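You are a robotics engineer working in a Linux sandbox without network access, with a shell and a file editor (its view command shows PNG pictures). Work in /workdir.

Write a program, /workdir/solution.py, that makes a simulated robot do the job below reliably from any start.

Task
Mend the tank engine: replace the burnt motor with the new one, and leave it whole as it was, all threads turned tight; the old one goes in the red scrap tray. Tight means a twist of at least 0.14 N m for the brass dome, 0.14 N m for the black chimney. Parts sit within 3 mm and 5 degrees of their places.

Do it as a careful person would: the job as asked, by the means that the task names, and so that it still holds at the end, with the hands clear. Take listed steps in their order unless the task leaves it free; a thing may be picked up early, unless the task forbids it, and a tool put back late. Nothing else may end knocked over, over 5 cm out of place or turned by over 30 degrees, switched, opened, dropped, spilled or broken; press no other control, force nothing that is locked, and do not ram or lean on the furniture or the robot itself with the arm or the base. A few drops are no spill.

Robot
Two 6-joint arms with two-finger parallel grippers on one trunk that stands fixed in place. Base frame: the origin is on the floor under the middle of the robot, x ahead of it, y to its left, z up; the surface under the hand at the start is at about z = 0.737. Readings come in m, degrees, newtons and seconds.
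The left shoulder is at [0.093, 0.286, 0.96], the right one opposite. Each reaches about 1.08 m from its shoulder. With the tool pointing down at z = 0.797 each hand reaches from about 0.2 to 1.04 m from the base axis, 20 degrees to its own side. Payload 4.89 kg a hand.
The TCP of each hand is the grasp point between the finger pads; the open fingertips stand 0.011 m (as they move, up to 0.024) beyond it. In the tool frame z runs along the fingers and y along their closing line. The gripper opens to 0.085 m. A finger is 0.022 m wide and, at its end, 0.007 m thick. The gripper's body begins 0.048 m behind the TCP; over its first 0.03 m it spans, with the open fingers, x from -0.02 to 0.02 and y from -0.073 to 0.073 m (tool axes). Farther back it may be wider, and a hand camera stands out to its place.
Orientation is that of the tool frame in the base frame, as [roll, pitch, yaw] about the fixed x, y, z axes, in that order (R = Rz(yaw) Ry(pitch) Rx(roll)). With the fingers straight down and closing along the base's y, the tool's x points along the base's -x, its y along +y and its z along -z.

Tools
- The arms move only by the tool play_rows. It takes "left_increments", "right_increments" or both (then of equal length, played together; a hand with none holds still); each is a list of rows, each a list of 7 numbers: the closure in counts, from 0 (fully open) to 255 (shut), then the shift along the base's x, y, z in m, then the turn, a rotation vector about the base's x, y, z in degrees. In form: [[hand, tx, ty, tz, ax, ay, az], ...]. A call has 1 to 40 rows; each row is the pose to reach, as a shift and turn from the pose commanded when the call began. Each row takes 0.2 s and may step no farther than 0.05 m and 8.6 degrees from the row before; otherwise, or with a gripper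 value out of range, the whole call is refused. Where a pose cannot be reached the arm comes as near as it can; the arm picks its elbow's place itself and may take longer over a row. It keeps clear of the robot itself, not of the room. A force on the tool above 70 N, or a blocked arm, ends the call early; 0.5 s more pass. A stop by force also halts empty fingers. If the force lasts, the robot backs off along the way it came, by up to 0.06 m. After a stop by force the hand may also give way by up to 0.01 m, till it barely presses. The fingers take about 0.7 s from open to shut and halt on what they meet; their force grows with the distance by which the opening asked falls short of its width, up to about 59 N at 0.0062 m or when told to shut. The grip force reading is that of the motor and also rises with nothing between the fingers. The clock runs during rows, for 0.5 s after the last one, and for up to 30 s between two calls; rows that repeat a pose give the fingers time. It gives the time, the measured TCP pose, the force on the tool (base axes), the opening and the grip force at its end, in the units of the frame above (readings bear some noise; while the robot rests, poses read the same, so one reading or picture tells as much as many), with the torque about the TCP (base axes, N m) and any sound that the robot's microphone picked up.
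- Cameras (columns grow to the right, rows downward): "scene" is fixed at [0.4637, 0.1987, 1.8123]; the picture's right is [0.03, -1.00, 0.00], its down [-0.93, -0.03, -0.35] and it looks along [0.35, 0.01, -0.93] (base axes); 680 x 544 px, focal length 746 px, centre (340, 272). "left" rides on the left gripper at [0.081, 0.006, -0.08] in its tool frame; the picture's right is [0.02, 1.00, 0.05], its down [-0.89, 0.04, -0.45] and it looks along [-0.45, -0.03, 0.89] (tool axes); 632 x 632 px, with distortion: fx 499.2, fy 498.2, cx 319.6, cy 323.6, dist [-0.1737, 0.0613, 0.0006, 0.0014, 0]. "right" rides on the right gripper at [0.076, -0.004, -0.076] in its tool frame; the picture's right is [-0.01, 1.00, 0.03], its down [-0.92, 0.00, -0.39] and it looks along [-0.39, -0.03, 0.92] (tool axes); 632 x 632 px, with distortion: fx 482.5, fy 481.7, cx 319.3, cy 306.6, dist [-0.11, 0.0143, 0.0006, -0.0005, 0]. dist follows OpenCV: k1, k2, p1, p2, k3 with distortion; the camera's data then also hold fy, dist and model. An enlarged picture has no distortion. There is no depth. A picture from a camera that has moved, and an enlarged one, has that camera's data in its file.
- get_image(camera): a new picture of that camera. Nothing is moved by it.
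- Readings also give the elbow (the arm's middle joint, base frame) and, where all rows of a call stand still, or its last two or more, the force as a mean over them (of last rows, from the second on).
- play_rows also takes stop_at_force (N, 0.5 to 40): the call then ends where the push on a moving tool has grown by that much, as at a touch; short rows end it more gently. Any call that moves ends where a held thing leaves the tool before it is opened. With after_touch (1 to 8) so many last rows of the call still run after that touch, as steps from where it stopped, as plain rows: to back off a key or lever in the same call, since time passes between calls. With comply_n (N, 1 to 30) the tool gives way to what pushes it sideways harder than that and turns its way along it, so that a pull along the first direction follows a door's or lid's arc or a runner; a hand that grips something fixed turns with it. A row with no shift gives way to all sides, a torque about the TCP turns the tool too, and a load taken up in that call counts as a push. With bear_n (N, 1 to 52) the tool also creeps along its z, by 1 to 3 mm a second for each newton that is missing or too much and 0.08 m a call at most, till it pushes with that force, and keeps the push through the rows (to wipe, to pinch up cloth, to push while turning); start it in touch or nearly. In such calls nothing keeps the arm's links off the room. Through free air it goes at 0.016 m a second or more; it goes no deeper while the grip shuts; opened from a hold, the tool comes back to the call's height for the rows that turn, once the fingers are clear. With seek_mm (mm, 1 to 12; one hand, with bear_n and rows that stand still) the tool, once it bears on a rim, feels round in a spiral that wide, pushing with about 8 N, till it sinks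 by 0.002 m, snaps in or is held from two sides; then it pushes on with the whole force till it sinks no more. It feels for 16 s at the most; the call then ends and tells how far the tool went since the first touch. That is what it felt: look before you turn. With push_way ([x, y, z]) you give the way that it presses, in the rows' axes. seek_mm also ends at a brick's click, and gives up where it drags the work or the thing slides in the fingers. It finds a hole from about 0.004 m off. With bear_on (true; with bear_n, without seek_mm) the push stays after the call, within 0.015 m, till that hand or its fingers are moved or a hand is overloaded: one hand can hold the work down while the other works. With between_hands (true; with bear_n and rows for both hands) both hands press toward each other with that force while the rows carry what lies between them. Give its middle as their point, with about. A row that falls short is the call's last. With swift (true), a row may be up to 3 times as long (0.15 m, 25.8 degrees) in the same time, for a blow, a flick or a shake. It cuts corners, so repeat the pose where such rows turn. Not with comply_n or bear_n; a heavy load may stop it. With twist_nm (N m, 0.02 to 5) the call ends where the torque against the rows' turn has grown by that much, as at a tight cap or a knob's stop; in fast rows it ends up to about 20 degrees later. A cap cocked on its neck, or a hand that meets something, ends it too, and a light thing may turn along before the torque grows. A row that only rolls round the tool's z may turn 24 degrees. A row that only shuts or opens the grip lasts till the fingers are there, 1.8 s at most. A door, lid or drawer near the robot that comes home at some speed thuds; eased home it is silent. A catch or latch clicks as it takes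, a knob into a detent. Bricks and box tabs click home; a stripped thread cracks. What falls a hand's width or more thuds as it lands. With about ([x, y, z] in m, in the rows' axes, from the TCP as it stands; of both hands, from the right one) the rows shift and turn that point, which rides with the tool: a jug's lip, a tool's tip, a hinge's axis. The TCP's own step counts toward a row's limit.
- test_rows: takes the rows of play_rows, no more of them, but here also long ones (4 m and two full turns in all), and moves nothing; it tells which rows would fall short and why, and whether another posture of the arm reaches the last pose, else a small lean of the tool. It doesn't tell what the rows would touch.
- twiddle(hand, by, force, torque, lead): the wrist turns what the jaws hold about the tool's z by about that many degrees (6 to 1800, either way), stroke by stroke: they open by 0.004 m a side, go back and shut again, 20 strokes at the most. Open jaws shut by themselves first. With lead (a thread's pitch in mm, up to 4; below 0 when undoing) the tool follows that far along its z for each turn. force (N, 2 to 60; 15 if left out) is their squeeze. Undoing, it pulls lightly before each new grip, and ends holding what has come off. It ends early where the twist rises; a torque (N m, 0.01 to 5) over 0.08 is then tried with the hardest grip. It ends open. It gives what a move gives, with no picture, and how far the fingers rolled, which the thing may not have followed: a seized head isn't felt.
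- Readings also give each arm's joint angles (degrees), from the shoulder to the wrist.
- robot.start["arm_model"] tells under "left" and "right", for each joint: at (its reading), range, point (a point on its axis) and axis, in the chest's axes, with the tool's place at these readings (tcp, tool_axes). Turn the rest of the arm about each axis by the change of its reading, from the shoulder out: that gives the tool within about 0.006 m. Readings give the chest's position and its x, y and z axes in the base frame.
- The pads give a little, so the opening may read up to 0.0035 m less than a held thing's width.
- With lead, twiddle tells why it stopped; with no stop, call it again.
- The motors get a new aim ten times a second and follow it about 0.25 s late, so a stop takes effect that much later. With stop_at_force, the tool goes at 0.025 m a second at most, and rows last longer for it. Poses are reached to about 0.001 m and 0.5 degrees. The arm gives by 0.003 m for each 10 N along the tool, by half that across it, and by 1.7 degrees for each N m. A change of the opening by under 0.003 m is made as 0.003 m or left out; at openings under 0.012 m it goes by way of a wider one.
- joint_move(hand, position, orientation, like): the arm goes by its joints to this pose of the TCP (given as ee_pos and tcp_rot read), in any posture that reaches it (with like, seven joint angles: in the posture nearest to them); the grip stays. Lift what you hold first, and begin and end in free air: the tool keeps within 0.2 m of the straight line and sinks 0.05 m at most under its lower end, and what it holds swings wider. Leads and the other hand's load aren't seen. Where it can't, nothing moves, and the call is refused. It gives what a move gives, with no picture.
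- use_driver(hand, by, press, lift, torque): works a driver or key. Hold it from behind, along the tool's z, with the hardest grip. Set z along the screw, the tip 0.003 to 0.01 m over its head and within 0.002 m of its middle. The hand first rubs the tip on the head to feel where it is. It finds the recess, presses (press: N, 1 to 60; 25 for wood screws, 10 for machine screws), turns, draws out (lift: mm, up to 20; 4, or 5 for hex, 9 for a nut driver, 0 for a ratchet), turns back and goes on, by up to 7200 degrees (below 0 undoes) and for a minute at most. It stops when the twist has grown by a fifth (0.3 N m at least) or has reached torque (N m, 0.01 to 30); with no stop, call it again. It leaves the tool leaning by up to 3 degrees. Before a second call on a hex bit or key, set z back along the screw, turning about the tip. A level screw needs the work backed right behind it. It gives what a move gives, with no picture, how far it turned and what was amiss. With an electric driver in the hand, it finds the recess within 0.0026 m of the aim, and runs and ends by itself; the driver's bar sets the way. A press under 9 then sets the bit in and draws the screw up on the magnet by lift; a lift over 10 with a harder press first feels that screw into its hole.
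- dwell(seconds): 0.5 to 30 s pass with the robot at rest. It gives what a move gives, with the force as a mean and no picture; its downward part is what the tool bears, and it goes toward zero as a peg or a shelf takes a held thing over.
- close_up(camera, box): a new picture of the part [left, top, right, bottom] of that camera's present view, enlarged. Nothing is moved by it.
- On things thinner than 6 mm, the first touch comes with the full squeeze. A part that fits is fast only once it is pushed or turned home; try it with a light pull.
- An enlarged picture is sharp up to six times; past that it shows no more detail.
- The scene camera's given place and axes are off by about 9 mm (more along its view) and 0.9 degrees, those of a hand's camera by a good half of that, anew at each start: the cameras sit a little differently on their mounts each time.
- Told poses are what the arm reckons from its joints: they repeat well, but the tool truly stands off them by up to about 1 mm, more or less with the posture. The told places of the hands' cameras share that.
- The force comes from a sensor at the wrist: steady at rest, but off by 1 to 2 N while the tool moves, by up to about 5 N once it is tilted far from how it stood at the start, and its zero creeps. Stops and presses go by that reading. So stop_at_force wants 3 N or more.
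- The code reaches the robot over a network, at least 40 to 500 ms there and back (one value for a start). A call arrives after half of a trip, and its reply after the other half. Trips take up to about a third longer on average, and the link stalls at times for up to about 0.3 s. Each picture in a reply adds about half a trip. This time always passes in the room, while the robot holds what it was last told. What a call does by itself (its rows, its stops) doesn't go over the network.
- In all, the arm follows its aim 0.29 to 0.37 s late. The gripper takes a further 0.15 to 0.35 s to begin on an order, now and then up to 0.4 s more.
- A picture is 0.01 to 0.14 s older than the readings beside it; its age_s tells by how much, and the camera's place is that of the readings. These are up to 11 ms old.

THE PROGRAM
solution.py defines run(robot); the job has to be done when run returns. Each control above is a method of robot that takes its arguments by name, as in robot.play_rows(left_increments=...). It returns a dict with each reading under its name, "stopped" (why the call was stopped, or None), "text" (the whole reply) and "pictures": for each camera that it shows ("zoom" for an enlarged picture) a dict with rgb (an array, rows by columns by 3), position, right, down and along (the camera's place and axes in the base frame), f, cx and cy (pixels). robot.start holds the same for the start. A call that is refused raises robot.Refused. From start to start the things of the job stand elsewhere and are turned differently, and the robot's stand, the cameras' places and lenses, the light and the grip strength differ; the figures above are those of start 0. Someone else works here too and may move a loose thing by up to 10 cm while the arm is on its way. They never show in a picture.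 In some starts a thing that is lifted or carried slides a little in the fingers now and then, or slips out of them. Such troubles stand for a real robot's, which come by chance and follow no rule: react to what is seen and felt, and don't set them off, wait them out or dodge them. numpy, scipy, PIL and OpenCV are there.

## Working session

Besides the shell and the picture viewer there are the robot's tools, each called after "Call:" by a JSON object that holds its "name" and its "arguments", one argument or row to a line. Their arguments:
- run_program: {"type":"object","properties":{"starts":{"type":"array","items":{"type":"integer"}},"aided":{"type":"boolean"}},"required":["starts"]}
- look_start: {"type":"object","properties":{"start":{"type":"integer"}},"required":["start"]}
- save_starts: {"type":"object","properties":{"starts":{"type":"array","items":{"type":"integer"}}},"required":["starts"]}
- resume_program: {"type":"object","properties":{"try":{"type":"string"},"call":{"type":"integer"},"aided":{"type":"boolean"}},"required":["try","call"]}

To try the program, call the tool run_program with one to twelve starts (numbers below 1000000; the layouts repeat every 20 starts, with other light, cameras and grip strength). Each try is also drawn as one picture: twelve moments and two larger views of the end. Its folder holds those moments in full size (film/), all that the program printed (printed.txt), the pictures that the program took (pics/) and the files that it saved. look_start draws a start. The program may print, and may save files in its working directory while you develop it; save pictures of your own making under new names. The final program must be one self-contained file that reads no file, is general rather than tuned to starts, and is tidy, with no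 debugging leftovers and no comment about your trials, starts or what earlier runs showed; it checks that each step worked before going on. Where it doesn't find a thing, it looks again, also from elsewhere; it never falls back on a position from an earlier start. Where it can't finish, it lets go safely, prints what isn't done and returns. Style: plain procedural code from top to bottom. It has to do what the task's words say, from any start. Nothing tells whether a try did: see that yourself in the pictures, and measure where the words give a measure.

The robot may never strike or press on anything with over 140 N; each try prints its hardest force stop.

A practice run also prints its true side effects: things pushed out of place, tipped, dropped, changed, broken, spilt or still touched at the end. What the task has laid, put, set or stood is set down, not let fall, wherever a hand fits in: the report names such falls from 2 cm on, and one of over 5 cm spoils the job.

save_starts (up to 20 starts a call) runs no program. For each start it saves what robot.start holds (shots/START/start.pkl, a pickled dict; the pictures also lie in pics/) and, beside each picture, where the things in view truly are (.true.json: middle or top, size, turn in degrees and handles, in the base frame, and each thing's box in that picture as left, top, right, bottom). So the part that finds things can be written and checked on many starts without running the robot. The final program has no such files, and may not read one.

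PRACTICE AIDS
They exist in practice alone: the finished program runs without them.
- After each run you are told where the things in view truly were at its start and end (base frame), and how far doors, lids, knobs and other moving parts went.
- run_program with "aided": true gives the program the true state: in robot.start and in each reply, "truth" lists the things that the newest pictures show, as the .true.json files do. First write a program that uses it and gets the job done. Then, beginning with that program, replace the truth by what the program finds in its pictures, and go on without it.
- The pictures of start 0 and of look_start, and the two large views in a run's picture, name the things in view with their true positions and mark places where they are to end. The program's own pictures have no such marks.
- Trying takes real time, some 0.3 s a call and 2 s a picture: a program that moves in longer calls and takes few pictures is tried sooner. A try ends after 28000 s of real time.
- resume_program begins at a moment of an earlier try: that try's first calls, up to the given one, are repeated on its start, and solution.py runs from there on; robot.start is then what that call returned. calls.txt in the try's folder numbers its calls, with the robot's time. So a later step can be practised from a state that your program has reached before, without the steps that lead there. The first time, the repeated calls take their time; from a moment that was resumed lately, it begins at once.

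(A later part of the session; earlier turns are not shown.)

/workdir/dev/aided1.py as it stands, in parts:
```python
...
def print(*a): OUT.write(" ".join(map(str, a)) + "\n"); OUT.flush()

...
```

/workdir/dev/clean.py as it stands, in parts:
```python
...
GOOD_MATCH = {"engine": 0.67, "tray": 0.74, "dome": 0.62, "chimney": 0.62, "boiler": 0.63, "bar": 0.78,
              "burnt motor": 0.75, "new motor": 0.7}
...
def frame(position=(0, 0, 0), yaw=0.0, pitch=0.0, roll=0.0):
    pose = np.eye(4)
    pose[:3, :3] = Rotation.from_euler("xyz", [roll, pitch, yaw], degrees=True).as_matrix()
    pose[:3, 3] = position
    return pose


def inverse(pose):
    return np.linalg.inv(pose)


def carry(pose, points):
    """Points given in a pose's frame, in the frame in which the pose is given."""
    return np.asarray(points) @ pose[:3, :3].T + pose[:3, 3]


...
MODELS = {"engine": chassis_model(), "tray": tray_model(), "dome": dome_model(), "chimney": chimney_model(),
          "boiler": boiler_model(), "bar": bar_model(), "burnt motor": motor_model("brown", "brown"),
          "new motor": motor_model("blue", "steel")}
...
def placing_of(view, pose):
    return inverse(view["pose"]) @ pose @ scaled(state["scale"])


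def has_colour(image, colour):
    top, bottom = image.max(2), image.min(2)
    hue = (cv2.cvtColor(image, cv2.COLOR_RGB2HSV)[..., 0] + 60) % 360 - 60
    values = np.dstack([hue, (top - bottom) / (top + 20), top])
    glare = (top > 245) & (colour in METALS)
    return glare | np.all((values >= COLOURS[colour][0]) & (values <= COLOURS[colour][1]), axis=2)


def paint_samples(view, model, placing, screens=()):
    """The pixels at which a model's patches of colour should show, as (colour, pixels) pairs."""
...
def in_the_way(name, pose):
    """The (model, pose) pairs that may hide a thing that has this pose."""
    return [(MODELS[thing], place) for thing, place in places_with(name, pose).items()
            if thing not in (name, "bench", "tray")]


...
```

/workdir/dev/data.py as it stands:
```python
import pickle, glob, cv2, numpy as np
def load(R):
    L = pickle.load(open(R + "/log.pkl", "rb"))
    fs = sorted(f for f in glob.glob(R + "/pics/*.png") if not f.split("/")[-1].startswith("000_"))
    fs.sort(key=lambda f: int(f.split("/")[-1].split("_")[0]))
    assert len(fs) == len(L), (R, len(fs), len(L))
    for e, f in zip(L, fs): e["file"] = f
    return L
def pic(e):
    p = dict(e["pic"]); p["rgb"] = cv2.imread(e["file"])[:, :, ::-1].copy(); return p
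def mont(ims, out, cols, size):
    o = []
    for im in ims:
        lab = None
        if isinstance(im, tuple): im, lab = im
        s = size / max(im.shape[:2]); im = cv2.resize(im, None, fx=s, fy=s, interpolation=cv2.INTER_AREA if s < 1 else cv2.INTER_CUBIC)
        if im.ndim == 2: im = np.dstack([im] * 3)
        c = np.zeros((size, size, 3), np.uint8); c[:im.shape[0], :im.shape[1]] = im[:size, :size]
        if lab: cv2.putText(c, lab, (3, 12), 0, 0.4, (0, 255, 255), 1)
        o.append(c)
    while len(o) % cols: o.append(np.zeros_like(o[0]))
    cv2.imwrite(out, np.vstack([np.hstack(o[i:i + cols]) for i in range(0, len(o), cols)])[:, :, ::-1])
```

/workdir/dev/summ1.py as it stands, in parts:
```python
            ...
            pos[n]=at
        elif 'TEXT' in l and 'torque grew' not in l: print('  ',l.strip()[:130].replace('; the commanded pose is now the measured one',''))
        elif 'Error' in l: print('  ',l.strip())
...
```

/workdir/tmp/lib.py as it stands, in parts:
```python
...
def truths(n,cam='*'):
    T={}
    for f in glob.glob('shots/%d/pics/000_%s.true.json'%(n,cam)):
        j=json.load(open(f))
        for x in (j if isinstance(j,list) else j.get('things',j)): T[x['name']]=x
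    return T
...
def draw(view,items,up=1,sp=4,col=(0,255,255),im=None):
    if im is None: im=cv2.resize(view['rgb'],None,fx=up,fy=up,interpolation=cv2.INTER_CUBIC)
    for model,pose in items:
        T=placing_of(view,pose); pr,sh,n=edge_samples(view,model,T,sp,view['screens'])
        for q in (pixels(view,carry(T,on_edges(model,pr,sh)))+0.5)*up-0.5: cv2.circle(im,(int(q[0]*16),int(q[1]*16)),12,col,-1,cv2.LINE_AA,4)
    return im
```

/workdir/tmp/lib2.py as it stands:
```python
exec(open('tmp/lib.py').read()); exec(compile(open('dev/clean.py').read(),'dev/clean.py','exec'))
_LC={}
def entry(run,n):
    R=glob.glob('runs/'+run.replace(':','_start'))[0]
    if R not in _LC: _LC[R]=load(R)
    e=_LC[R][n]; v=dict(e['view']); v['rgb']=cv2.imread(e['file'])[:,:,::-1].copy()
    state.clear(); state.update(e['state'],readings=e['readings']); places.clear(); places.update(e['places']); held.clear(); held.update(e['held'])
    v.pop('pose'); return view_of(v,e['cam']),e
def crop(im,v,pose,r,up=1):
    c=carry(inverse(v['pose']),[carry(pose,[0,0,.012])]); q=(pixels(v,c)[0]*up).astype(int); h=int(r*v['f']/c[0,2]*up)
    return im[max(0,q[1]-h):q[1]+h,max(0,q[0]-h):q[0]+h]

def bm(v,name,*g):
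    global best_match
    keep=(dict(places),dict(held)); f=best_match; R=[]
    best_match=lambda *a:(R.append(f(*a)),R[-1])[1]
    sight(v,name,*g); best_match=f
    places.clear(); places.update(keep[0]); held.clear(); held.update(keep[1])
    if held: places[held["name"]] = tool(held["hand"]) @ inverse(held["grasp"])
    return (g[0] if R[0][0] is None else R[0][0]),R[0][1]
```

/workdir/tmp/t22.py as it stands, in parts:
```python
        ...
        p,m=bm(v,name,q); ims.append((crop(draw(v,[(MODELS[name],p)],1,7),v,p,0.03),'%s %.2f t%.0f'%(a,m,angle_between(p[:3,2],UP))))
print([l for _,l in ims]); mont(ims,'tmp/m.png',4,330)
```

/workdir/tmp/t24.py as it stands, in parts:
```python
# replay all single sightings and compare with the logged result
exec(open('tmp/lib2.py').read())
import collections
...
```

Call:
{"name": "run_program", "arguments": {
  "starts": [40,41,43,45,46,47,51,52,54,57,58,62]
}}

```text
start 40: the program ran to its end; ended at 784 s after 384 calls; force stops 0; side effects: engine burnt was dropped, not set down; picture: runs/018_start40/film.png
truly, at the start (base frame, m): new motor middle [0.78, -0.102, 0.761], turned 21.0 degrees; saddle tank boiler middle [0.815, 0.175, 0.828], turned -75.0 degrees; brass dome middle [0.806, 0.208, 0.867], turned 55.0 degrees; black chimney middle [0.828, 0.126, 0.872], turned -75.0 degrees; engine scrap top [0.808, 0.504, 0.755], turned -125.0 degrees; tank engine chassis middle [0.808, 0.201, 0.816], turned -75.0 degrees; red scrap tray middle [0.808, 0.504, 0.763], turned -125.0 degrees
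truly, at the end (base frame, m): new motor middle [0.78, -0.102, 0.761], turned 21.0 degrees; brass clamp bar middle [0.555, 0.307, 0.743], turned -75.0 degrees; saddle tank boiler middle [0.602, 0.129, 0.764], turned -75.0 degrees; brass dome middle [0.716, 0.185, 0.763], turned -179.0 degrees; black chimney middle [0.694, 0.27, 0.769], turned 40.0 degrees; burnt motor middle [1.009, 0.159, 0.747], turned -72.0 degrees; engine scrap top [0.808, 0.504, 0.755], turned -125.0 degrees
Stopped: the burnt motor did not get to the tray. Not done: burnt motor to the tray, new motor to the engine, bar to the engine, boiler to the engine, dome to the engine, chimney to the engine.

start 41: the program ran to its end; ended at 860 s after 431 calls; force stops 0; side effects: none; picture: runs/018_start41/film.png
truly, at the start (base frame, m): new motor middle [0.604, -0.366, 0.756], turned -135.0 degrees; saddle tank boiler middle [0.698, -0.129, 0.821], turned -93.0 degrees; brass dome middle [0.7, -0.096, 0.858], turned -93.0 degrees; black chimney middle [0.695, -0.178, 0.864], turned -164.0 degrees; engine scrap top [0.788, 0.162, 0.75], turned 56.0 degrees; tank engine chassis middle [0.7, -0.104, 0.81], turned -93.0 degrees; red scrap tray middle [0.788, 0.162, 0.758], turned 56.0 degrees
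truly, at the end (base frame, m): saddle tank boiler middle [0.699, -0.128, 0.821], turned -93.0 degrees; brass dome middle [0.7, -0.094, 0.858], turned -59.0 degrees; black chimney middle [0.696, -0.176, 0.864], turned 127.0 degrees; burnt motor middle [0.79, 0.164, 0.76], turned -93.0 degrees; engine scrap top [0.788, 0.162, 0.75], turned 56.0 degrees
The engine is mended, both nuts are tight and the burnt motor is in the scrap tray.

start 43: the program ran to its end; ended at 1268 s after 597 calls; force stops 0; side effects: engine clamp was dropped, not set down; picture: runs/018_start43/film.png
truly, at the start (base frame, m): new motor middle [0.712, -0.357, 0.77], turned 79.0 degrees; saddle tank boiler middle [0.767, -0.154, 0.832], turned -98.0 degrees; brass dome middle [0.771, -0.122, 0.868], turned -98.0 degrees; black chimney middle [0.76, -0.201, 0.874], turned 131.0 degrees; engine scrap top [0.88, 0.108, 0.764], turned 170.0 degrees; tank engine chassis middle [0.77, -0.13, 0.821], turned -98.0 degrees; engine project board middle [0.788, -0.132, 0.775], turned -98.0 degrees; red scrap tray middle [0.88, 0.108, 0.771], turned 170.0 degrees
truly, at the end (base frame, m): new motor middle [0.766, -0.157, 0.817], turned -98.0 degrees; brass clamp bar middle [0.712, -0.096, 0.765], turned -98.0 degrees; saddle tank boiler middle [0.591, 0.063, 0.772], turned -98.0 degrees; brass dome middle [0.649, -0.357, 0.771], turned -65.0 degrees; black chimney middle [0.673, -0.192, 0.777], turned 159.0 degrees; burnt motor middle [0.881, 0.11, 0.773], turned -99.0 degrees; engine scrap top [0.88, 0.108, 0.764], turned 170.0 degrees
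Stopped: the bar did not get to the engine. Not done: bar to the engine, boiler to the engine, dome to the engine, chimney to the engine.

start 45: the program ran to its end; ended at 839 s after 431 calls; force stops 0; side effects: none; picture: runs/018_start45/film.png
truly, at the start (base frame, m): new motor middle [0.723, -0.447, 0.77], turned 51.0 degrees; saddle tank boiler middle [0.774, -0.253, 0.836], turned -105.0 degrees; brass dome middle [0.782, -0.22, 0.874], turned -34.0 degrees; black chimney middle [0.761, -0.302, 0.88], turned -105.0 degrees; engine scrap top [0.91, 0.009, 0.763], turned -69.0 degrees; tank engine chassis middle [0.78, -0.228, 0.824], turned -105.0 degrees
truly, at the end (base frame, m): saddle tank boiler middle [0.773, -0.253, 0.836], turned -105.0 degrees; brass dome middle [0.782, -0.22, 0.874], turned -115.0 degrees; black chimney middle [0.76, -0.301, 0.88], turned -56.0 degrees; burnt motor middle [0.912, 0.009, 0.774], turned -14.0 degrees; engine scrap top [0.91, 0.009, 0.763], turned -69.0 degrees
The engine is mended, both nuts are tight and the burnt motor is in the scrap tray.

start 46: the program ran to its end; ended at 807 s after 373 calls; force stops 0; side effects: engine clamp was dropped, not set down; picture: runs/018_start46/film.png
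truly, at the start (base frame, m): new motor middle [0.738, -0.229, 0.77], turned -12.0 degrees; saddle tank boiler middle [0.757, 0.027, 0.836], turned -77.0 degrees; brass dome middle [0.749, 0.059, 0.873], turned -77.0 degrees; black chimney middle [0.768, -0.022, 0.88], turned 173.0 degrees; engine scrap top [0.763, 0.33, 0.764], turned 127.0 degrees; tank engine chassis middle [0.751, 0.052, 0.824], turned -77.0 degrees
truly, at the end (base frame, m): new motor middle [0.758, 0.022, 0.819], turned -76.0 degrees; brass clamp bar middle [0.759, 0.018, 0.836], turned -76.0 degrees; saddle tank boiler middle [0.494, -0.024, 0.774], turned -76.0 degrees; brass dome middle [0.656, 0.037, 0.771], turned 43.0 degrees; black chimney middle [0.576, -0.214, 0.758], turned -116.0 degrees; burnt motor middle [0.765, 0.331, 0.774], turned -77.0 degrees; engine scrap top [0.763, 0.33, 0.764], turned 127.0 degrees
Stopped: the boiler did not get to the engine. Not done: boiler to the engine, dome to the engine, chimney to the engine.

start 47: the program ran to its end; ended at 853 s after 426 calls; force stops 0; side effects: none; picture: runs/018_start47/film.png
truly, at the start (base frame, m): new motor middle [0.711, -0.123, 0.767], turned 150.0 degrees; saddle tank boiler middle [0.745, 0.11, 0.834], turned -81.0 degrees; brass dome middle [0.74, 0.144, 0.874], turned -139.0 degrees; black chimney middle [0.753, 0.06, 0.879], turned -81.0 degrees; engine scrap top [0.804, 0.409, 0.761], turned -159.0 degrees; tank engine chassis middle [0.741, 0.136, 0.823], turned -81.0 degrees; red scrap tray middle [0.804, 0.409, 0.768], turned -159.0 degrees
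truly, at the end (base frame, m): saddle tank boiler middle [0.746, 0.109, 0.834], turned -81.0 degrees; brass dome middle [0.74, 0.143, 0.873], turned 165.0 degrees; black chimney middle [0.753, 0.059, 0.879], turned 23.0 degrees; burnt motor middle [0.805, 0.41, 0.771], turned -81.0 degrees; engine scrap top [0.804, 0.409, 0.761], turned -159.0 degrees
The engine is mended, both nuts are tight and the burnt motor is in the scrap tray.

start 51: the program ran to its end; ended at 601 s after 328 calls; force stops 0; side effects: engine clamp was dropped, not set down; picture: runs/018_start51/film.png
truly, at the start (base frame, m): new motor middle [0.537, -0.388, 0.763], turned -147.0 degrees; saddle tank boiler middle [0.705, -0.18, 0.832], turned -98.0 degrees; brass dome middle [0.709, -0.148, 0.869], turned 32.0 degrees; black chimney middle [0.698, -0.229, 0.875], turned -98.0 degrees; engine scrap top [0.802, 0.076, 0.763], turned 6.0 degrees; tank engine chassis middle [0.708, -0.156, 0.821], turned -98.0 degrees; red scrap tray middle [0.802, 0.076, 0.771], turned 6.0 degrees
truly, at the end (base frame, m): new motor middle [0.537, -0.388, 0.763], turned -147.0 degrees; brass clamp bar middle [0.658, -0.122, 0.764], turned -107.0 degrees; saddle tank boiler middle [0.499, -0.144, 0.771], turned -98.0 degrees; brass dome middle [0.598, -0.307, 0.77], turned 100.0 degrees; black chimney middle [0.61, -0.22, 0.776], turned -58.0 degrees; burnt motor middle [0.704, -0.185, 0.817], turned -97.0 degrees; engine scrap top [0.802, 0.076, 0.763], turned 6.0 degrees
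Stopped: the bar did not get to the bench. Not done: bar to the bench, burnt motor to the tray, new motor to the engine, bar to the engine, boiler to the engine, dome to the engine, chimney to the engine.

start 52: the program ran to its end; ended at 854 s after 363 calls; force stops 0; side effects: engine clamp was dropped, not set down; picture: runs/018_start52/film.png
truly, at the start (base frame, m): new motor middle [0.689, -0.339, 0.761], turned -133.0 degrees; saddle tank boiler middle [0.806, -0.112, 0.823], turned -91.0 degrees; brass dome middle [0.806, -0.08, 0.86], turned 118.0 degrees; black chimney middle [0.805, -0.159, 0.866], turned -131.0 degrees; engine scrap top [0.869, 0.157, 0.755], turned -169.0 degrees
truly, at the end (base frame, m): new motor middle [0.689, -0.339, 0.761], turned -133.0 degrees; brass clamp bar middle [0.671, -0.056, 0.758], turned -147.0 degrees; saddle tank boiler middle [0.582, -0.101, 0.763], turned -81.0 degrees; brass dome middle [0.718, -0.079, 0.762], turned -167.0 degrees; black chimney middle [0.717, -0.161, 0.768], turned -77.0 degrees; burnt motor middle [0.806, -0.116, 0.808], turned -90.0 degrees; engine scrap top [0.869, 0.157, 0.755], turned -169.0 degrees
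Stopped: the bar did not get to the bench. Not done: bar to the bench, burnt motor to the tray, new motor to the engine, bar to the engine, boiler to the engine, dome to the engine, chimney to the engine.

start 54: the program ran to its end; ended at 620 s after 280 calls; force stops 0; side effects: engine burnt was dropped, not set down; engine chimney was dropped, not set down; picture: runs/018_start54/film.png
truly, at the start (base frame, m): new motor middle [0.66, -0.299, 0.756], turned -82.0 degrees; saddle tank boiler middle [0.793, -0.129, 0.82], turned -101.0 degrees; brass dome middle [0.799, -0.097, 0.857], turned 162.0 degrees; black chimney middle [0.784, -0.176, 0.862], turned -101.0 degrees; engine scrap top [0.928, 0.156, 0.75], turned 121.0 degrees
truly, at the end (base frame, m): new motor middle [0.66, -0.299, 0.756], turned -82.0 degrees; brass clamp bar middle [0.623, 0.094, 0.738], turned -101.0 degrees; saddle tank boiler middle [0.555, -0.261, 0.758], turned -101.0 degrees; brass dome middle [0.71, -0.078, 0.757], turned -173.0 degrees; black chimney middle [0.707, -0.164, 0.763], turned -112.0 degrees; burnt motor middle [0.647, -0.037, 0.745], turned 131.0 degrees; engine scrap top [0.928, 0.156, 0.75], turned 121.0 degrees
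Stopped: the burnt motor did not get to the tray. Not done: burnt motor to the tray, new motor to the engine, bar to the engine, boiler to the engine, dome to the engine, chimney to the engine.

start 57: the program ran to its end; ended at 638 s after 351 calls; force stops 0; side effects: none; picture: runs/018_start57/film.png
truly, at the start (base frame, m): new motor middle [0.714, -0.464, 0.77], turned -160.0 degrees; saddle tank boiler middle [0.767, -0.295, 0.836], turned -101.0 degrees; brass dome middle [0.774, -0.262, 0.875], turned -12.0 degrees; black chimney middle [0.758, -0.345, 0.881], turned -40.0 degrees; engine scrap top [0.907, -0.015, 0.763], turned -55.0 degrees; tank engine chassis middle [0.772, -0.269, 0.825], turned -101.0 degrees
truly, at the end (base frame, m): saddle tank boiler middle [0.767, -0.294, 0.836], turned -102.0 degrees; brass dome middle [0.774, -0.261, 0.875], turned 146.0 degrees; black chimney middle [0.757, -0.344, 0.881], turned 111.0 degrees; burnt motor middle [0.91, -0.013, 0.774], turned -101.0 degrees; engine scrap top [0.907, -0.015, 0.763], turned -55.0 degrees
The engine is mended, both nuts are tight and the burnt motor is in the scrap tray.

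start 58: the program ran to its end; ended at 947 s after 454 calls; force stops 0; side effects: none; picture: runs/018_start58/film.png
truly, at the start (base frame, m): new motor middle [0.665, -0.241, 0.766], turned -7.0 degrees; saddle tank boiler middle [0.697, -0.021, 0.829], turned -81.0 degrees; brass dome middle [0.692, 0.011, 0.866], turned 114.0 degrees; black chimney middle [0.705, -0.068, 0.871], turned -164.0 degrees; engine scrap top [0.728, 0.261, 0.76], turned -90.0 degrees; tank engine chassis middle [0.694, 0.003, 0.818], turned -81.0 degrees; red scrap tray middle [0.728, 0.261, 0.768], turned -90.0 degrees; engine project board middle [0.712, 0.006, 0.772], turned -81.0 degrees
truly, at the end (base frame, m): new motor middle [0.698, -0.024, 0.814], turned -82.0 degrees; brass clamp bar middle [0.698, -0.027, 0.829], turned -82.0 degrees; saddle tank boiler middle [0.484, -0.057, 0.769], turned 9.0 degrees; brass dome middle [0.643, -0.25, 0.768], turned -171.0 degrees; black chimney middle [0.618, -0.085, 0.773], turned -85.0 degrees; burnt motor middle [0.728, 0.259, 0.77], turned -81.0 degrees; engine scrap top [0.728, 0.261, 0.76], turned -90.0 degrees
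Stopped: the boiler did not get to the engine. Not done: boiler to the engine, dome to the engine, chimney to the engine.

start 62: the program ran to its end; ended at 834 s after 446 calls; force stops 0; side effects: none; picture: runs/018_start62/film.png
truly, at the start (base frame, m): new motor middle [0.709, -0.339, 0.759], turned -97.0 degrees; saddle tank boiler middle [0.832, -0.158, 0.824], turned -101.0 degrees; brass dome middle [0.839, -0.126, 0.861], turned -101.0 degrees; black chimney middle [0.823, -0.206, 0.867], turned 48.0 degrees; engine scrap top [0.951, 0.123, 0.753], turned -57.0 degrees; tank engine chassis middle [0.837, -0.133, 0.813], turned -101.0 degrees
truly, at the end (base frame, m): saddle tank boiler middle [0.832, -0.159, 0.824], turned -102.0 degrees; brass dome middle [0.838, -0.126, 0.861], turned -156.0 degrees; black chimney middle [0.822, -0.207, 0.867], turned 89.0 degrees; burnt motor middle [0.951, 0.124, 0.763], turned -146.0 degrees; engine scrap top [0.951, 0.123, 0.753], turned -57.0 degrees
The engine is mended, both nuts are tight and the burnt motor is in the scrap tray.
```

```bash
cd /workdir && sed -i "s/or ('is_at' in l and 'False' in l and/or ('is_at' in l and ' tray ' not in l and 'False' in l and/; s/elif 'TEXT' in l and 'torque grew' not in l:/elif 'TEXT' in l and 'torque grew' not in l and not l.endswith('thud'):/" dev/summ.py && for s in 40 43 46 51 52 54 58; do echo == $s; n=$(grep -n "BRING" runs/018_start$s/out.txt | tail -1 | cut -d: -f1); tail -n +$n runs/018_start$s/out.txt | grep -v -E " match |roll|TEXT|comes_off|FIND|checked|tray (False|True)" | sed 's/  */ /g; s/ | yaw//; s/ tilt / t/' | head -17 | cut -c1-100; done
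```

```text
== 40
 349.0 BRING ('burnt motor', 'tray')
 349.0 grip left (0.0 0.0 32.3 0.0 t0.0) 0.02
 361.1 take True
 361.1 Error SLIP burnt motor 2.1
 404.4 FOUND burnt motor (62.3 183.3 -62.1 2.3 t0.1)
 421.4 Error no grip
 421.4 grip left (0.0 0.0 40.6 0.0 t0.0) 0.02
 433.3 take True
 440.7 lower down (-131.7 -93.2 -50.7 -90.0 t0.0) True short -0.1
 449.7 FOUND burnt motor (62.9 184.0 -63.3 2.3 t0.3)
 466.6 Error no grip
 466.6 grip left (0.0 0.0 29.4 0.0 t0.0) 0.02
 478.8 take True
 486.4 lower down (136.8 -93.2 -50.7 -90.0 t0.0) True short 0.6
 495.1 FOUND burnt motor (62.4 183.5 -62.0 2.2 t0.6)
 513.2 Error no grip
 513.2 grip left (0.0 0.0 29.4 0.0 t0.0) 0.02
== 43
 846.7 BRING ('bar', 'engine')
 846.7 Error no grip
 846.7 grip right (0.0 0.0 39.3 0.0 t0.0) 0.02
 862.6 take True
 865.9 Error SLIP chimney 4.8
 874.9 FOUND chimney (37.8 -93.4 -50.6 -81.6 t0.3)
 874.9 lower down (42.9 -87.6 -47.6 -90.0 t0.0) False {}
 882.6 FOUND bar (-57.4 -63.1 -48.9 -179.6 t1.5)
 899.2 Error no grip
 899.2 grip right (0.0 0.0 39.3 0.0 t0.0) 0.02
 911.9 take True
 920.3 lower down (-204.8 -87.6 -47.6 -90.0 t0.0) True short -0.1
 929.1 FOUND bar (-57.4 -63.1 -48.8 -179.6 t1.5)
 945.8 Error no grip
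 945.8 grip right (0.0 0.0 39.3 0.0 t0.0) 0.02
 959.7 take True
 968.0 lower down (42.9 -87.6 -47.6 -90.0 t0.0) True short 0.8
== 46
 370.2 BRING ('boiler', 'engine')
 370.2 grip left (0.0 0.0 38.1 0.0 t0.0) 0.02
 386.4 take True
 386.4 Error SLIP boiler 3.2
 397.1 FOUND boiler (31.0 -191.9 -36.1 14.7 t95.9)
 397.1 is_at boiler engine False (30.8 -191.6 -36.5 14.7 t95.9)
 414.1 grip left (0.0 -13.7 26.2 0.0 t90.0) 0.008
 438.8 FOUND boiler (33.2 -193.9 -49.7 15.3 t85.0)
 438.8 take False
 461.9 grip left (0.0 -13.7 26.2 0.0 t90.0) 0.008
 477.6 FOUND boiler (33.3 -192.5 -53.4 14.8 t75.2)
 500.5 take True
 509.6 lower down (-10.0 -215.5 -43.7 -0.0 t32.0) True short -12.5
 522.1 FOUND boiler (-6.2 -233.5 -37.7 -15.8 t90.0)
 522.1 is_at boiler engine False (-7.7 -233.7 -36.5 -16.1 t90.2)
 545.0 grip left (0.0 -13.7 26.2 0.0 t90.0) 0.008
 559.8 take True
== 51
 261.0 BRING ('bar', 'bench')
 261.0 grip right (0.0 0.0 26.6 0.0 t0.0) 0.02
 273.1 take True
 273.1 Error SLIP bar 3.3
 282.5 FOUND bar (-59.1 -53.3 -50.4 170.7 t0.1)
 282.5 is_at bar bench False (-59.1 -53.3 -50.4 170.7 t0.1)
 296.4 Error no grip
 296.4 grip right (0.0 0.0 28.9 0.0 t0.0) 0.02
 306.1 take True
 313.2 lower down (131.3 -89.5 -48.6 -90.0 t0.0) True short 1.0
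 320.6 FOUND bar (-59.2 -53.9 -49.4 170.7 t1.1)
 334.8 Error no grip
 334.8 grip right (0.0 0.0 39.7 0.0 t0.0) 0.02
 345.4 take True
 352.7 lower down (-209.1 -89.5 -48.6 -90.0 t0.0) True short 1.2
 360.1 FOUND bar (-59.6 -54.0 -49.9 170.7 t1.1)
 374.3 Error no grip
== 52
 344.1 BRING ('bar', 'bench')
 344.1 grip right (0.0 0.0 26.4 0.0 t0.0) 0.02
 359.6 take True
 359.6 Error SLIP bar 3.7
 416.0 FOUND bar (-103.5 -396.6 -32.5 -0.0 t90.2)
 416.0 is_at bar bench False (-103.5 -396.6 -32.5 -0.0 t90.2)
 432.8 grip right (0.0 21.3 5.5 0.0 t90.0) 0.008
 473.3 FOUND bar (-105.4 -396.8 -43.8 -0.0 t90.0)
 473.3 take False
 490.2 grip right (0.0 21.3 5.5 0.0 t90.0) 0.008
 541.3 FOUND bar (-105.2 -409.3 -39.7 -180.0 t100.6)
 541.3 take False
 557.9 grip right (0.0 21.3 5.5 0.0 t90.0) 0.008
 572.8 FOUND bar (-105.1 -418.8 -41.3 179.9 t102.1)
 572.8 take False
 590.2 grip right (0.0 21.3 5.5 0.0 t90.0) 0.008
 605.2 FOUND bar (-106.2 -419.4 -39.6 179.9 t101.9)
== 54
 290.1 BRING ('burnt motor', 'tray')
 290.1 grip right (0.0 0.0 31.7 0.0 t0.0) 0.02
 305.6 take True
 305.6 Error SLIP burnt motor 2.5
 322.3 FOUND burnt motor (-66.0 -170.7 -47.8 -128.3 t89.9)
 344.1 Error no grip
 344.1 grip right (0.0 0.0 37.6 0.0 t0.0) 0.02
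 358.3 take True
 365.9 lower down (174.9 -208.9 -61.2 0.0 t0.0) True short -0.1
 374.6 FOUND burnt motor (-66.3 -171.2 -49.6 -128.3 t89.7)
 393.5 grip left (-5.3 11.8 22.8 -90.0 t55.0) 0.02
 409.0 take False
 426.9 grip left (-5.3 11.8 22.8 -90.0 t55.0) 0.02
 443.5 take False
 461.3 grip left (-5.3 11.8 22.8 -90.0 t55.0) 0.02
 477.9 take False
 495.6 grip left (-5.3 11.8 22.8 -90.0 t55.0) 0.02
== 58
 449.4 BRING ('boiler', 'engine')
 449.4 grip right (0.0 0.0 37.4 0.0 t0.0) 0.02
 462.1 take True
 462.1 Error SLIP boiler 2.2
 471.9 FOUND boiler (-22.7 22.0 55.5 -0.1 t180.0)
 471.9 is_at boiler engine False (-22.3 21.8 55.0 0.2 t179.8)
 488.8 Error no grip
 488.8 grip right (0.0 0.0 28.8 0.0 t0.0) 0.02
 499.4 take True
 507.2 lower down (210.4 -88.0 -47.8 -90.0 t0.0) True short 0.7
 515.2 FOUND boiler (-26.4 18.6 52.1 0.3 t179.1)
 533.2 Error no grip
 533.2 grip right (0.0 0.0 39.3 0.0 t0.0) 0.02
 546.1 take True
 553.6 lower down (-205.7 -88.0 -47.8 -90.0 t0.0) True short 0.8
 566.8 FOUND boiler (-75.9 -35.8 38.9 -179.8 t91.4)
 587.9 Error no grip
```

```bash
cd /workdir && cat > tmp/w.py <<'E'
# show the views logged just after given times:  run:start@time
exec(open('tmp/lib2.py').read())
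ims=[]
for a in sys.argv[3:]:
    run,t=a.split('@'); t,*k=t.split('+'); R=glob.glob('runs/'+run.replace(':','_start'))[0]; L=load(R); _LC[R]=L
    n=next(i for i,e in enumerate(L) if e['readings']['clock']>=float(t)-0.06)+int(k[0] if k else 0); v,e=entry(run,n)
    v['rgb']=(255*(v['rgb']/255.)**0.75).astype(np.uint8); im=v['rgb'].copy(); lab='%s,%d'%(run,n)
    F=sorted([f for f in e['fits'] if f[2] is not None],key=lambda f:-f[3])[:1]
    for name,g,p,m in F: im=draw(v,[(MODELS[name],p)],1,7,im=im); lab+=' %s %.2f'%(name,m)
    ims.append((im,lab))
mont(ims,'tmp/m.png',int(sys.argv[1]),int(sys.argv[2]))
E
python tmp/w.py 4 400 018:40@404.4 018:43@882.6 018:46@397.1 018:46@416 018:46@511 018:52@362 018:52@362+1 018:52@416+1 018:54@322.3 018:54@395 018:58@471.9 018:58@471.9+1; grep -A6 " 393.5   grip" runs/018_start54/out.txt | cut -c1-160
```

```text
 393.5   grip left (-5.3 11.8 22.8 | yaw -90.0 tilt 55.0) 0.02
 403.1     v45 burnt motor match 0.88 (635.9 -38.8 744.7 | yaw 131.0 tilt 89.7) d (-0.2 1.3 0.4 | yaw 0.1 tilt 0.2) 
 409.0   take False
 426.9 checked (-0.5 0.1 0.3 | yaw 0.3 tilt 0.2) False
 426.9   grip left (-5.3 11.8 22.8 | yaw -90.0 tilt 55.0) 0.02
 436.3     v49 burnt motor match 0.88 (636.2 -39.0 745.0 | yaw 130.9 tilt 89.7) d (-0.3 0.2 0.1 | yaw 0.0 tilt 0.1) 
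 443.5   take False
```

View /workdir/tmp/m.png

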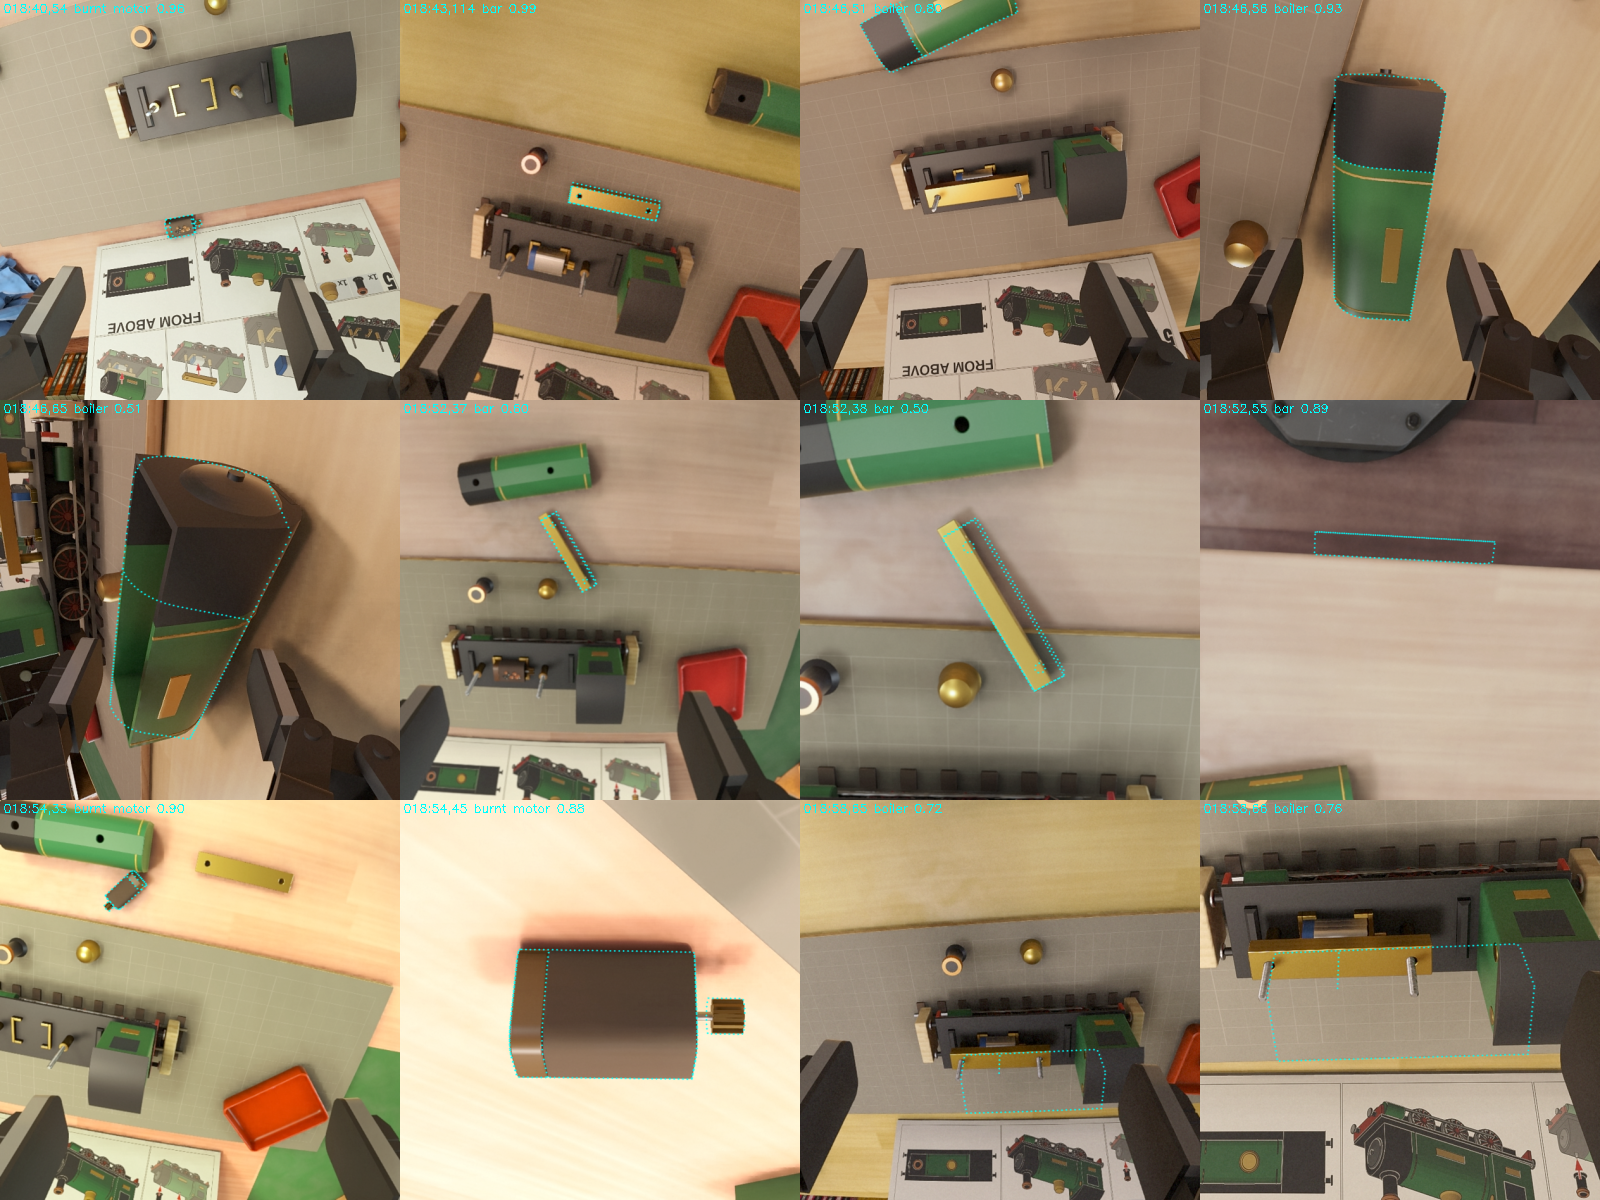

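```bash
cd /workdir && python - <<'E'
import pickle,numpy as np
C=pickle.load(open('runs/018_start54/calls.pkl','rb'))
for c in C:
    if 402<c['clock']<410: print(c['clock'],c['left_ee_pos'],c['left_tcp_rot'],c['left_force'],c['left_moment'],c['left_gripper_width'],len(c['rows']),np.round(c['rows'][-1],4).tolist(),(c['stopped'] or '')[:70])
E
cat > tmp/t27.py <<'E'
exec(open('tmp/lib2.py').read())
import collections
S=collections.defaultdict(list)
for R in sorted(glob.glob('runs/01[3-6]*')):
    run=R[5:].replace('_start',':')
    if run=='016:62': continue
    L=load(R); _LC.clear(); _LC[R]=L
    for n,e in enumerate(L):
        if len(e['fits']) not in (1,2) or 'bench' not in e['places']: continue
        v,e=entry(run,n)
        for name,g,p,m in e['fits']:
            if p is None or m<GOOD_MATCH[name]: continue
            sc=v['screens']+[(mo,placing_of(v,q)) for mo,q in in_the_way(name,p)]
            for c,s in paint_samples(v,MODELS[name],placing_of(v,p),sc):
                S[name,c].append((round(float(has_colour(v['smooth'][None,s[:,1],s[:,0]],c).mean()),2),len(s),'%s,%d'%(run,n)))
for k,x in sorted(S.items()): x.sort(); print(k,len(x),x[:3],'p5',x[len(x)//20][0],'p20',x[len(x)//5][0])
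E
python tmp/t27.py
```

```text
403.1 [0.6839, -0.0041, 0.8084] [179.9, 34.7, 40.7] [-0.1, -1.1, 0.1] [0.16, -0.02, -0.05] 0.0692 23 [49.0, 0.2837, -0.5037, -0.2423, -41.7817, -15.8606, -133.929] 
405.0 [0.6684, -0.0173, 0.7795] [179.9, 34.7, 40.7] [0.5, -1.1, 0.3] [0.2, 0.05, -0.07] 0.0692 3 [49.0, -0.0153, -0.0133, -0.0287, -0.0382, 0.003, 0.2304] 
406.8 [0.6606, -0.0242, 0.7654] [179.7, 34.7, 40.6] [-0.3, -2.0, 2.2] [0.19, -0.13, -0.08] 0.0692 6 [49.0, -0.0119, -0.0106, -0.0229, 0.0, 0.0, 0.0] stopped in row 6 (left hand): the force on the tool changed by as much
407.8 [0.6615, -0.0234, 0.7662] [179.9, 34.7, 40.7] [-0.9, -1.5, 1.1] [0.25, -0.17, -0.04] 0.0692 1 [49.0, 0.0006, 0.0006, 0.0012, 0.0, 0.0, 0.0] 
409.0 [0.6788, -0.0084, 0.7992] [179.9, 34.7, 40.8] [0.2, -0.5, 0.2] [0.1, 0.01, -0.04] 0.0692 2 [49.0, 0.0172, 0.015, 0.0329, 0.0, 0.0, 0.0] Traceback (most recent call last):
  File "/workdir/tmp/t27.py", line 7, in <module>
    L=load(R); _LC.clear(); _LC[R]=L
  File "/workdir/dev/data.py", line 3, in load
    L = pickle.load(open(R + "/log.pkl", "rb"))
                    ~~~~^^^^^^^^^^^^^^^^^^^^^^
FileNotFoundError: [Errno 2] No such file or directory: 'runs/015_start48/log.pkl'
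```

```bash
cd /workdir && sed -i "s/if run=='016:62': continue/if run in ('016:62','015:48'): continue/" tmp/t27.py && python tmp/t27.py; python - <<'E'
exec(open('tmp/lib.py').read())
names=set()
for n in range(20):
    T={**truths(n+20),**truths(n)}; names|=set(T)
    b=T['saddle tank boiler']; s=b['size'][0]/.151; E=frame([*b['centre'][:2],b['foot_top_z'][0]],b['yaw'])@frame([.0085,0,0])
    for k in T:
        if 'board' in k or 'leaf' in k: print(n,'s%.2f'%s,k,(carry(inverse(E),T[k]['centre'])*1000).round(),T[k]['size'],np.round(np.array(T[k]['foot_top_z'])-E[2,3],4))
print(names)
E
```

```text
('bar', 'brass') 140 [(1.0, 6, '016:66,49'), (1.0, 7, '013:45,39'), (1.0, 7, '013:52,39')] p5 1.0 p20 1.0
('boiler', 'black') 163 [(0.75, 8, '013:43,21'), (0.75, 8, '013:43,62'), (0.75, 8, '013:45,21')] p5 0.88 p20 1.0
('boiler', 'green') 163 [(0.33, 6, '013:43,62'), (0.33, 6, '016:53,59'), (0.33, 6, '016:53,61')] p5 0.5 p20 0.67
('burnt motor', 'brown') 142 [(0.75, 4, '013:45,29'), (0.75, 4, '016:67,33'), (0.83, 12, '013:51,27')] p5 0.92 p20 0.92
('chimney', 'black') 288 [(0.82, 11, '016:61,64'), (0.89, 9, '013:43,70'), (0.89, 9, '014:48,56')] p5 0.91 p20 1.0
('chimney', 'copper') 144 [(0.38, 13, '016:60,64'), (0.77, 13, '014:47,63'), (0.8, 10, '013:41,53')] p5 0.8 p20 0.9
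('dome', 'brass') 151 [(0.5, 12, '013:51,49'), (0.69, 13, '013:58,16'), (0.69, 13, '014:58,16')] p5 0.75 p20 0.83
('engine', 'black') 609 [(0.67, 9, '013:54,46'), (0.7, 10, '013:41,35'), (0.7, 10, '013:45,37')] p5 1.0 p20 1.0
('new motor', 'blue') 133 [(0.5, 2, '013:43,34'), (0.75, 4, '013:45,30'), (0.75, 4, '013:46,13')] p5 0.75 p20 1.0
('new motor', 'steel') 133 [(0.75, 16, '013:43,36'), (0.75, 16, '013:56,13'), (0.75, 16, '016:53,13')] p5 1.0 p20 1.0
('tray', 'red') 26 [(0.83, 12, '016:61,32'), (0.83, 12, '016:67,32'), (0.91, 11, '013:57,28')] p5 0.83 p20 1.0
3 s0.95 engine project board [-33.  18. -32.] [0.741, 0.278, 0.057] [-0.06  -0.004]
6 s1.00 engine project board [-34.  19. -33.] [0.778, 0.292, 0.059] [-0.063 -0.004]
8 s0.98 engine project board [-34.  20. -33.] [0.764, 0.286, 0.058] [-0.062 -0.004]
9 s0.98 engine project board [-34.  19. -33.] [0.762, 0.286, 0.058] [-0.062 -0.003]
11 s0.97 engine project board [-33.  19. -33.] [0.755, 0.283, 0.058] [-0.062 -0.004]
13 s0.98 engine project board [-34.  19. -33.] [0.764, 0.286, 0.058] [-0.062 -0.004]
14 s0.97 engine project board [-34.  19. -33.] [0.756, 0.284, 0.058] [-0.061 -0.004]
15 s0.95 engine project board [-32.  30. -28.] [0.741, 0.278, 0.056] [-0.057  0.   ]
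16 s0.98 engine project board [-34.  19. -33.] [0.766, 0.287, 0.058] [-0.063 -0.004]
18 s0.95 engine project board [-34.  19. -32.] [0.744, 0.279, 0.057] [-0.061 -0.004]
{'saddle tank boiler', 'engine project board', 'new motor', 'black chimney', 'brass dome', 'tank engine chassis', 'engine scrap', 'red scrap tray'}
```

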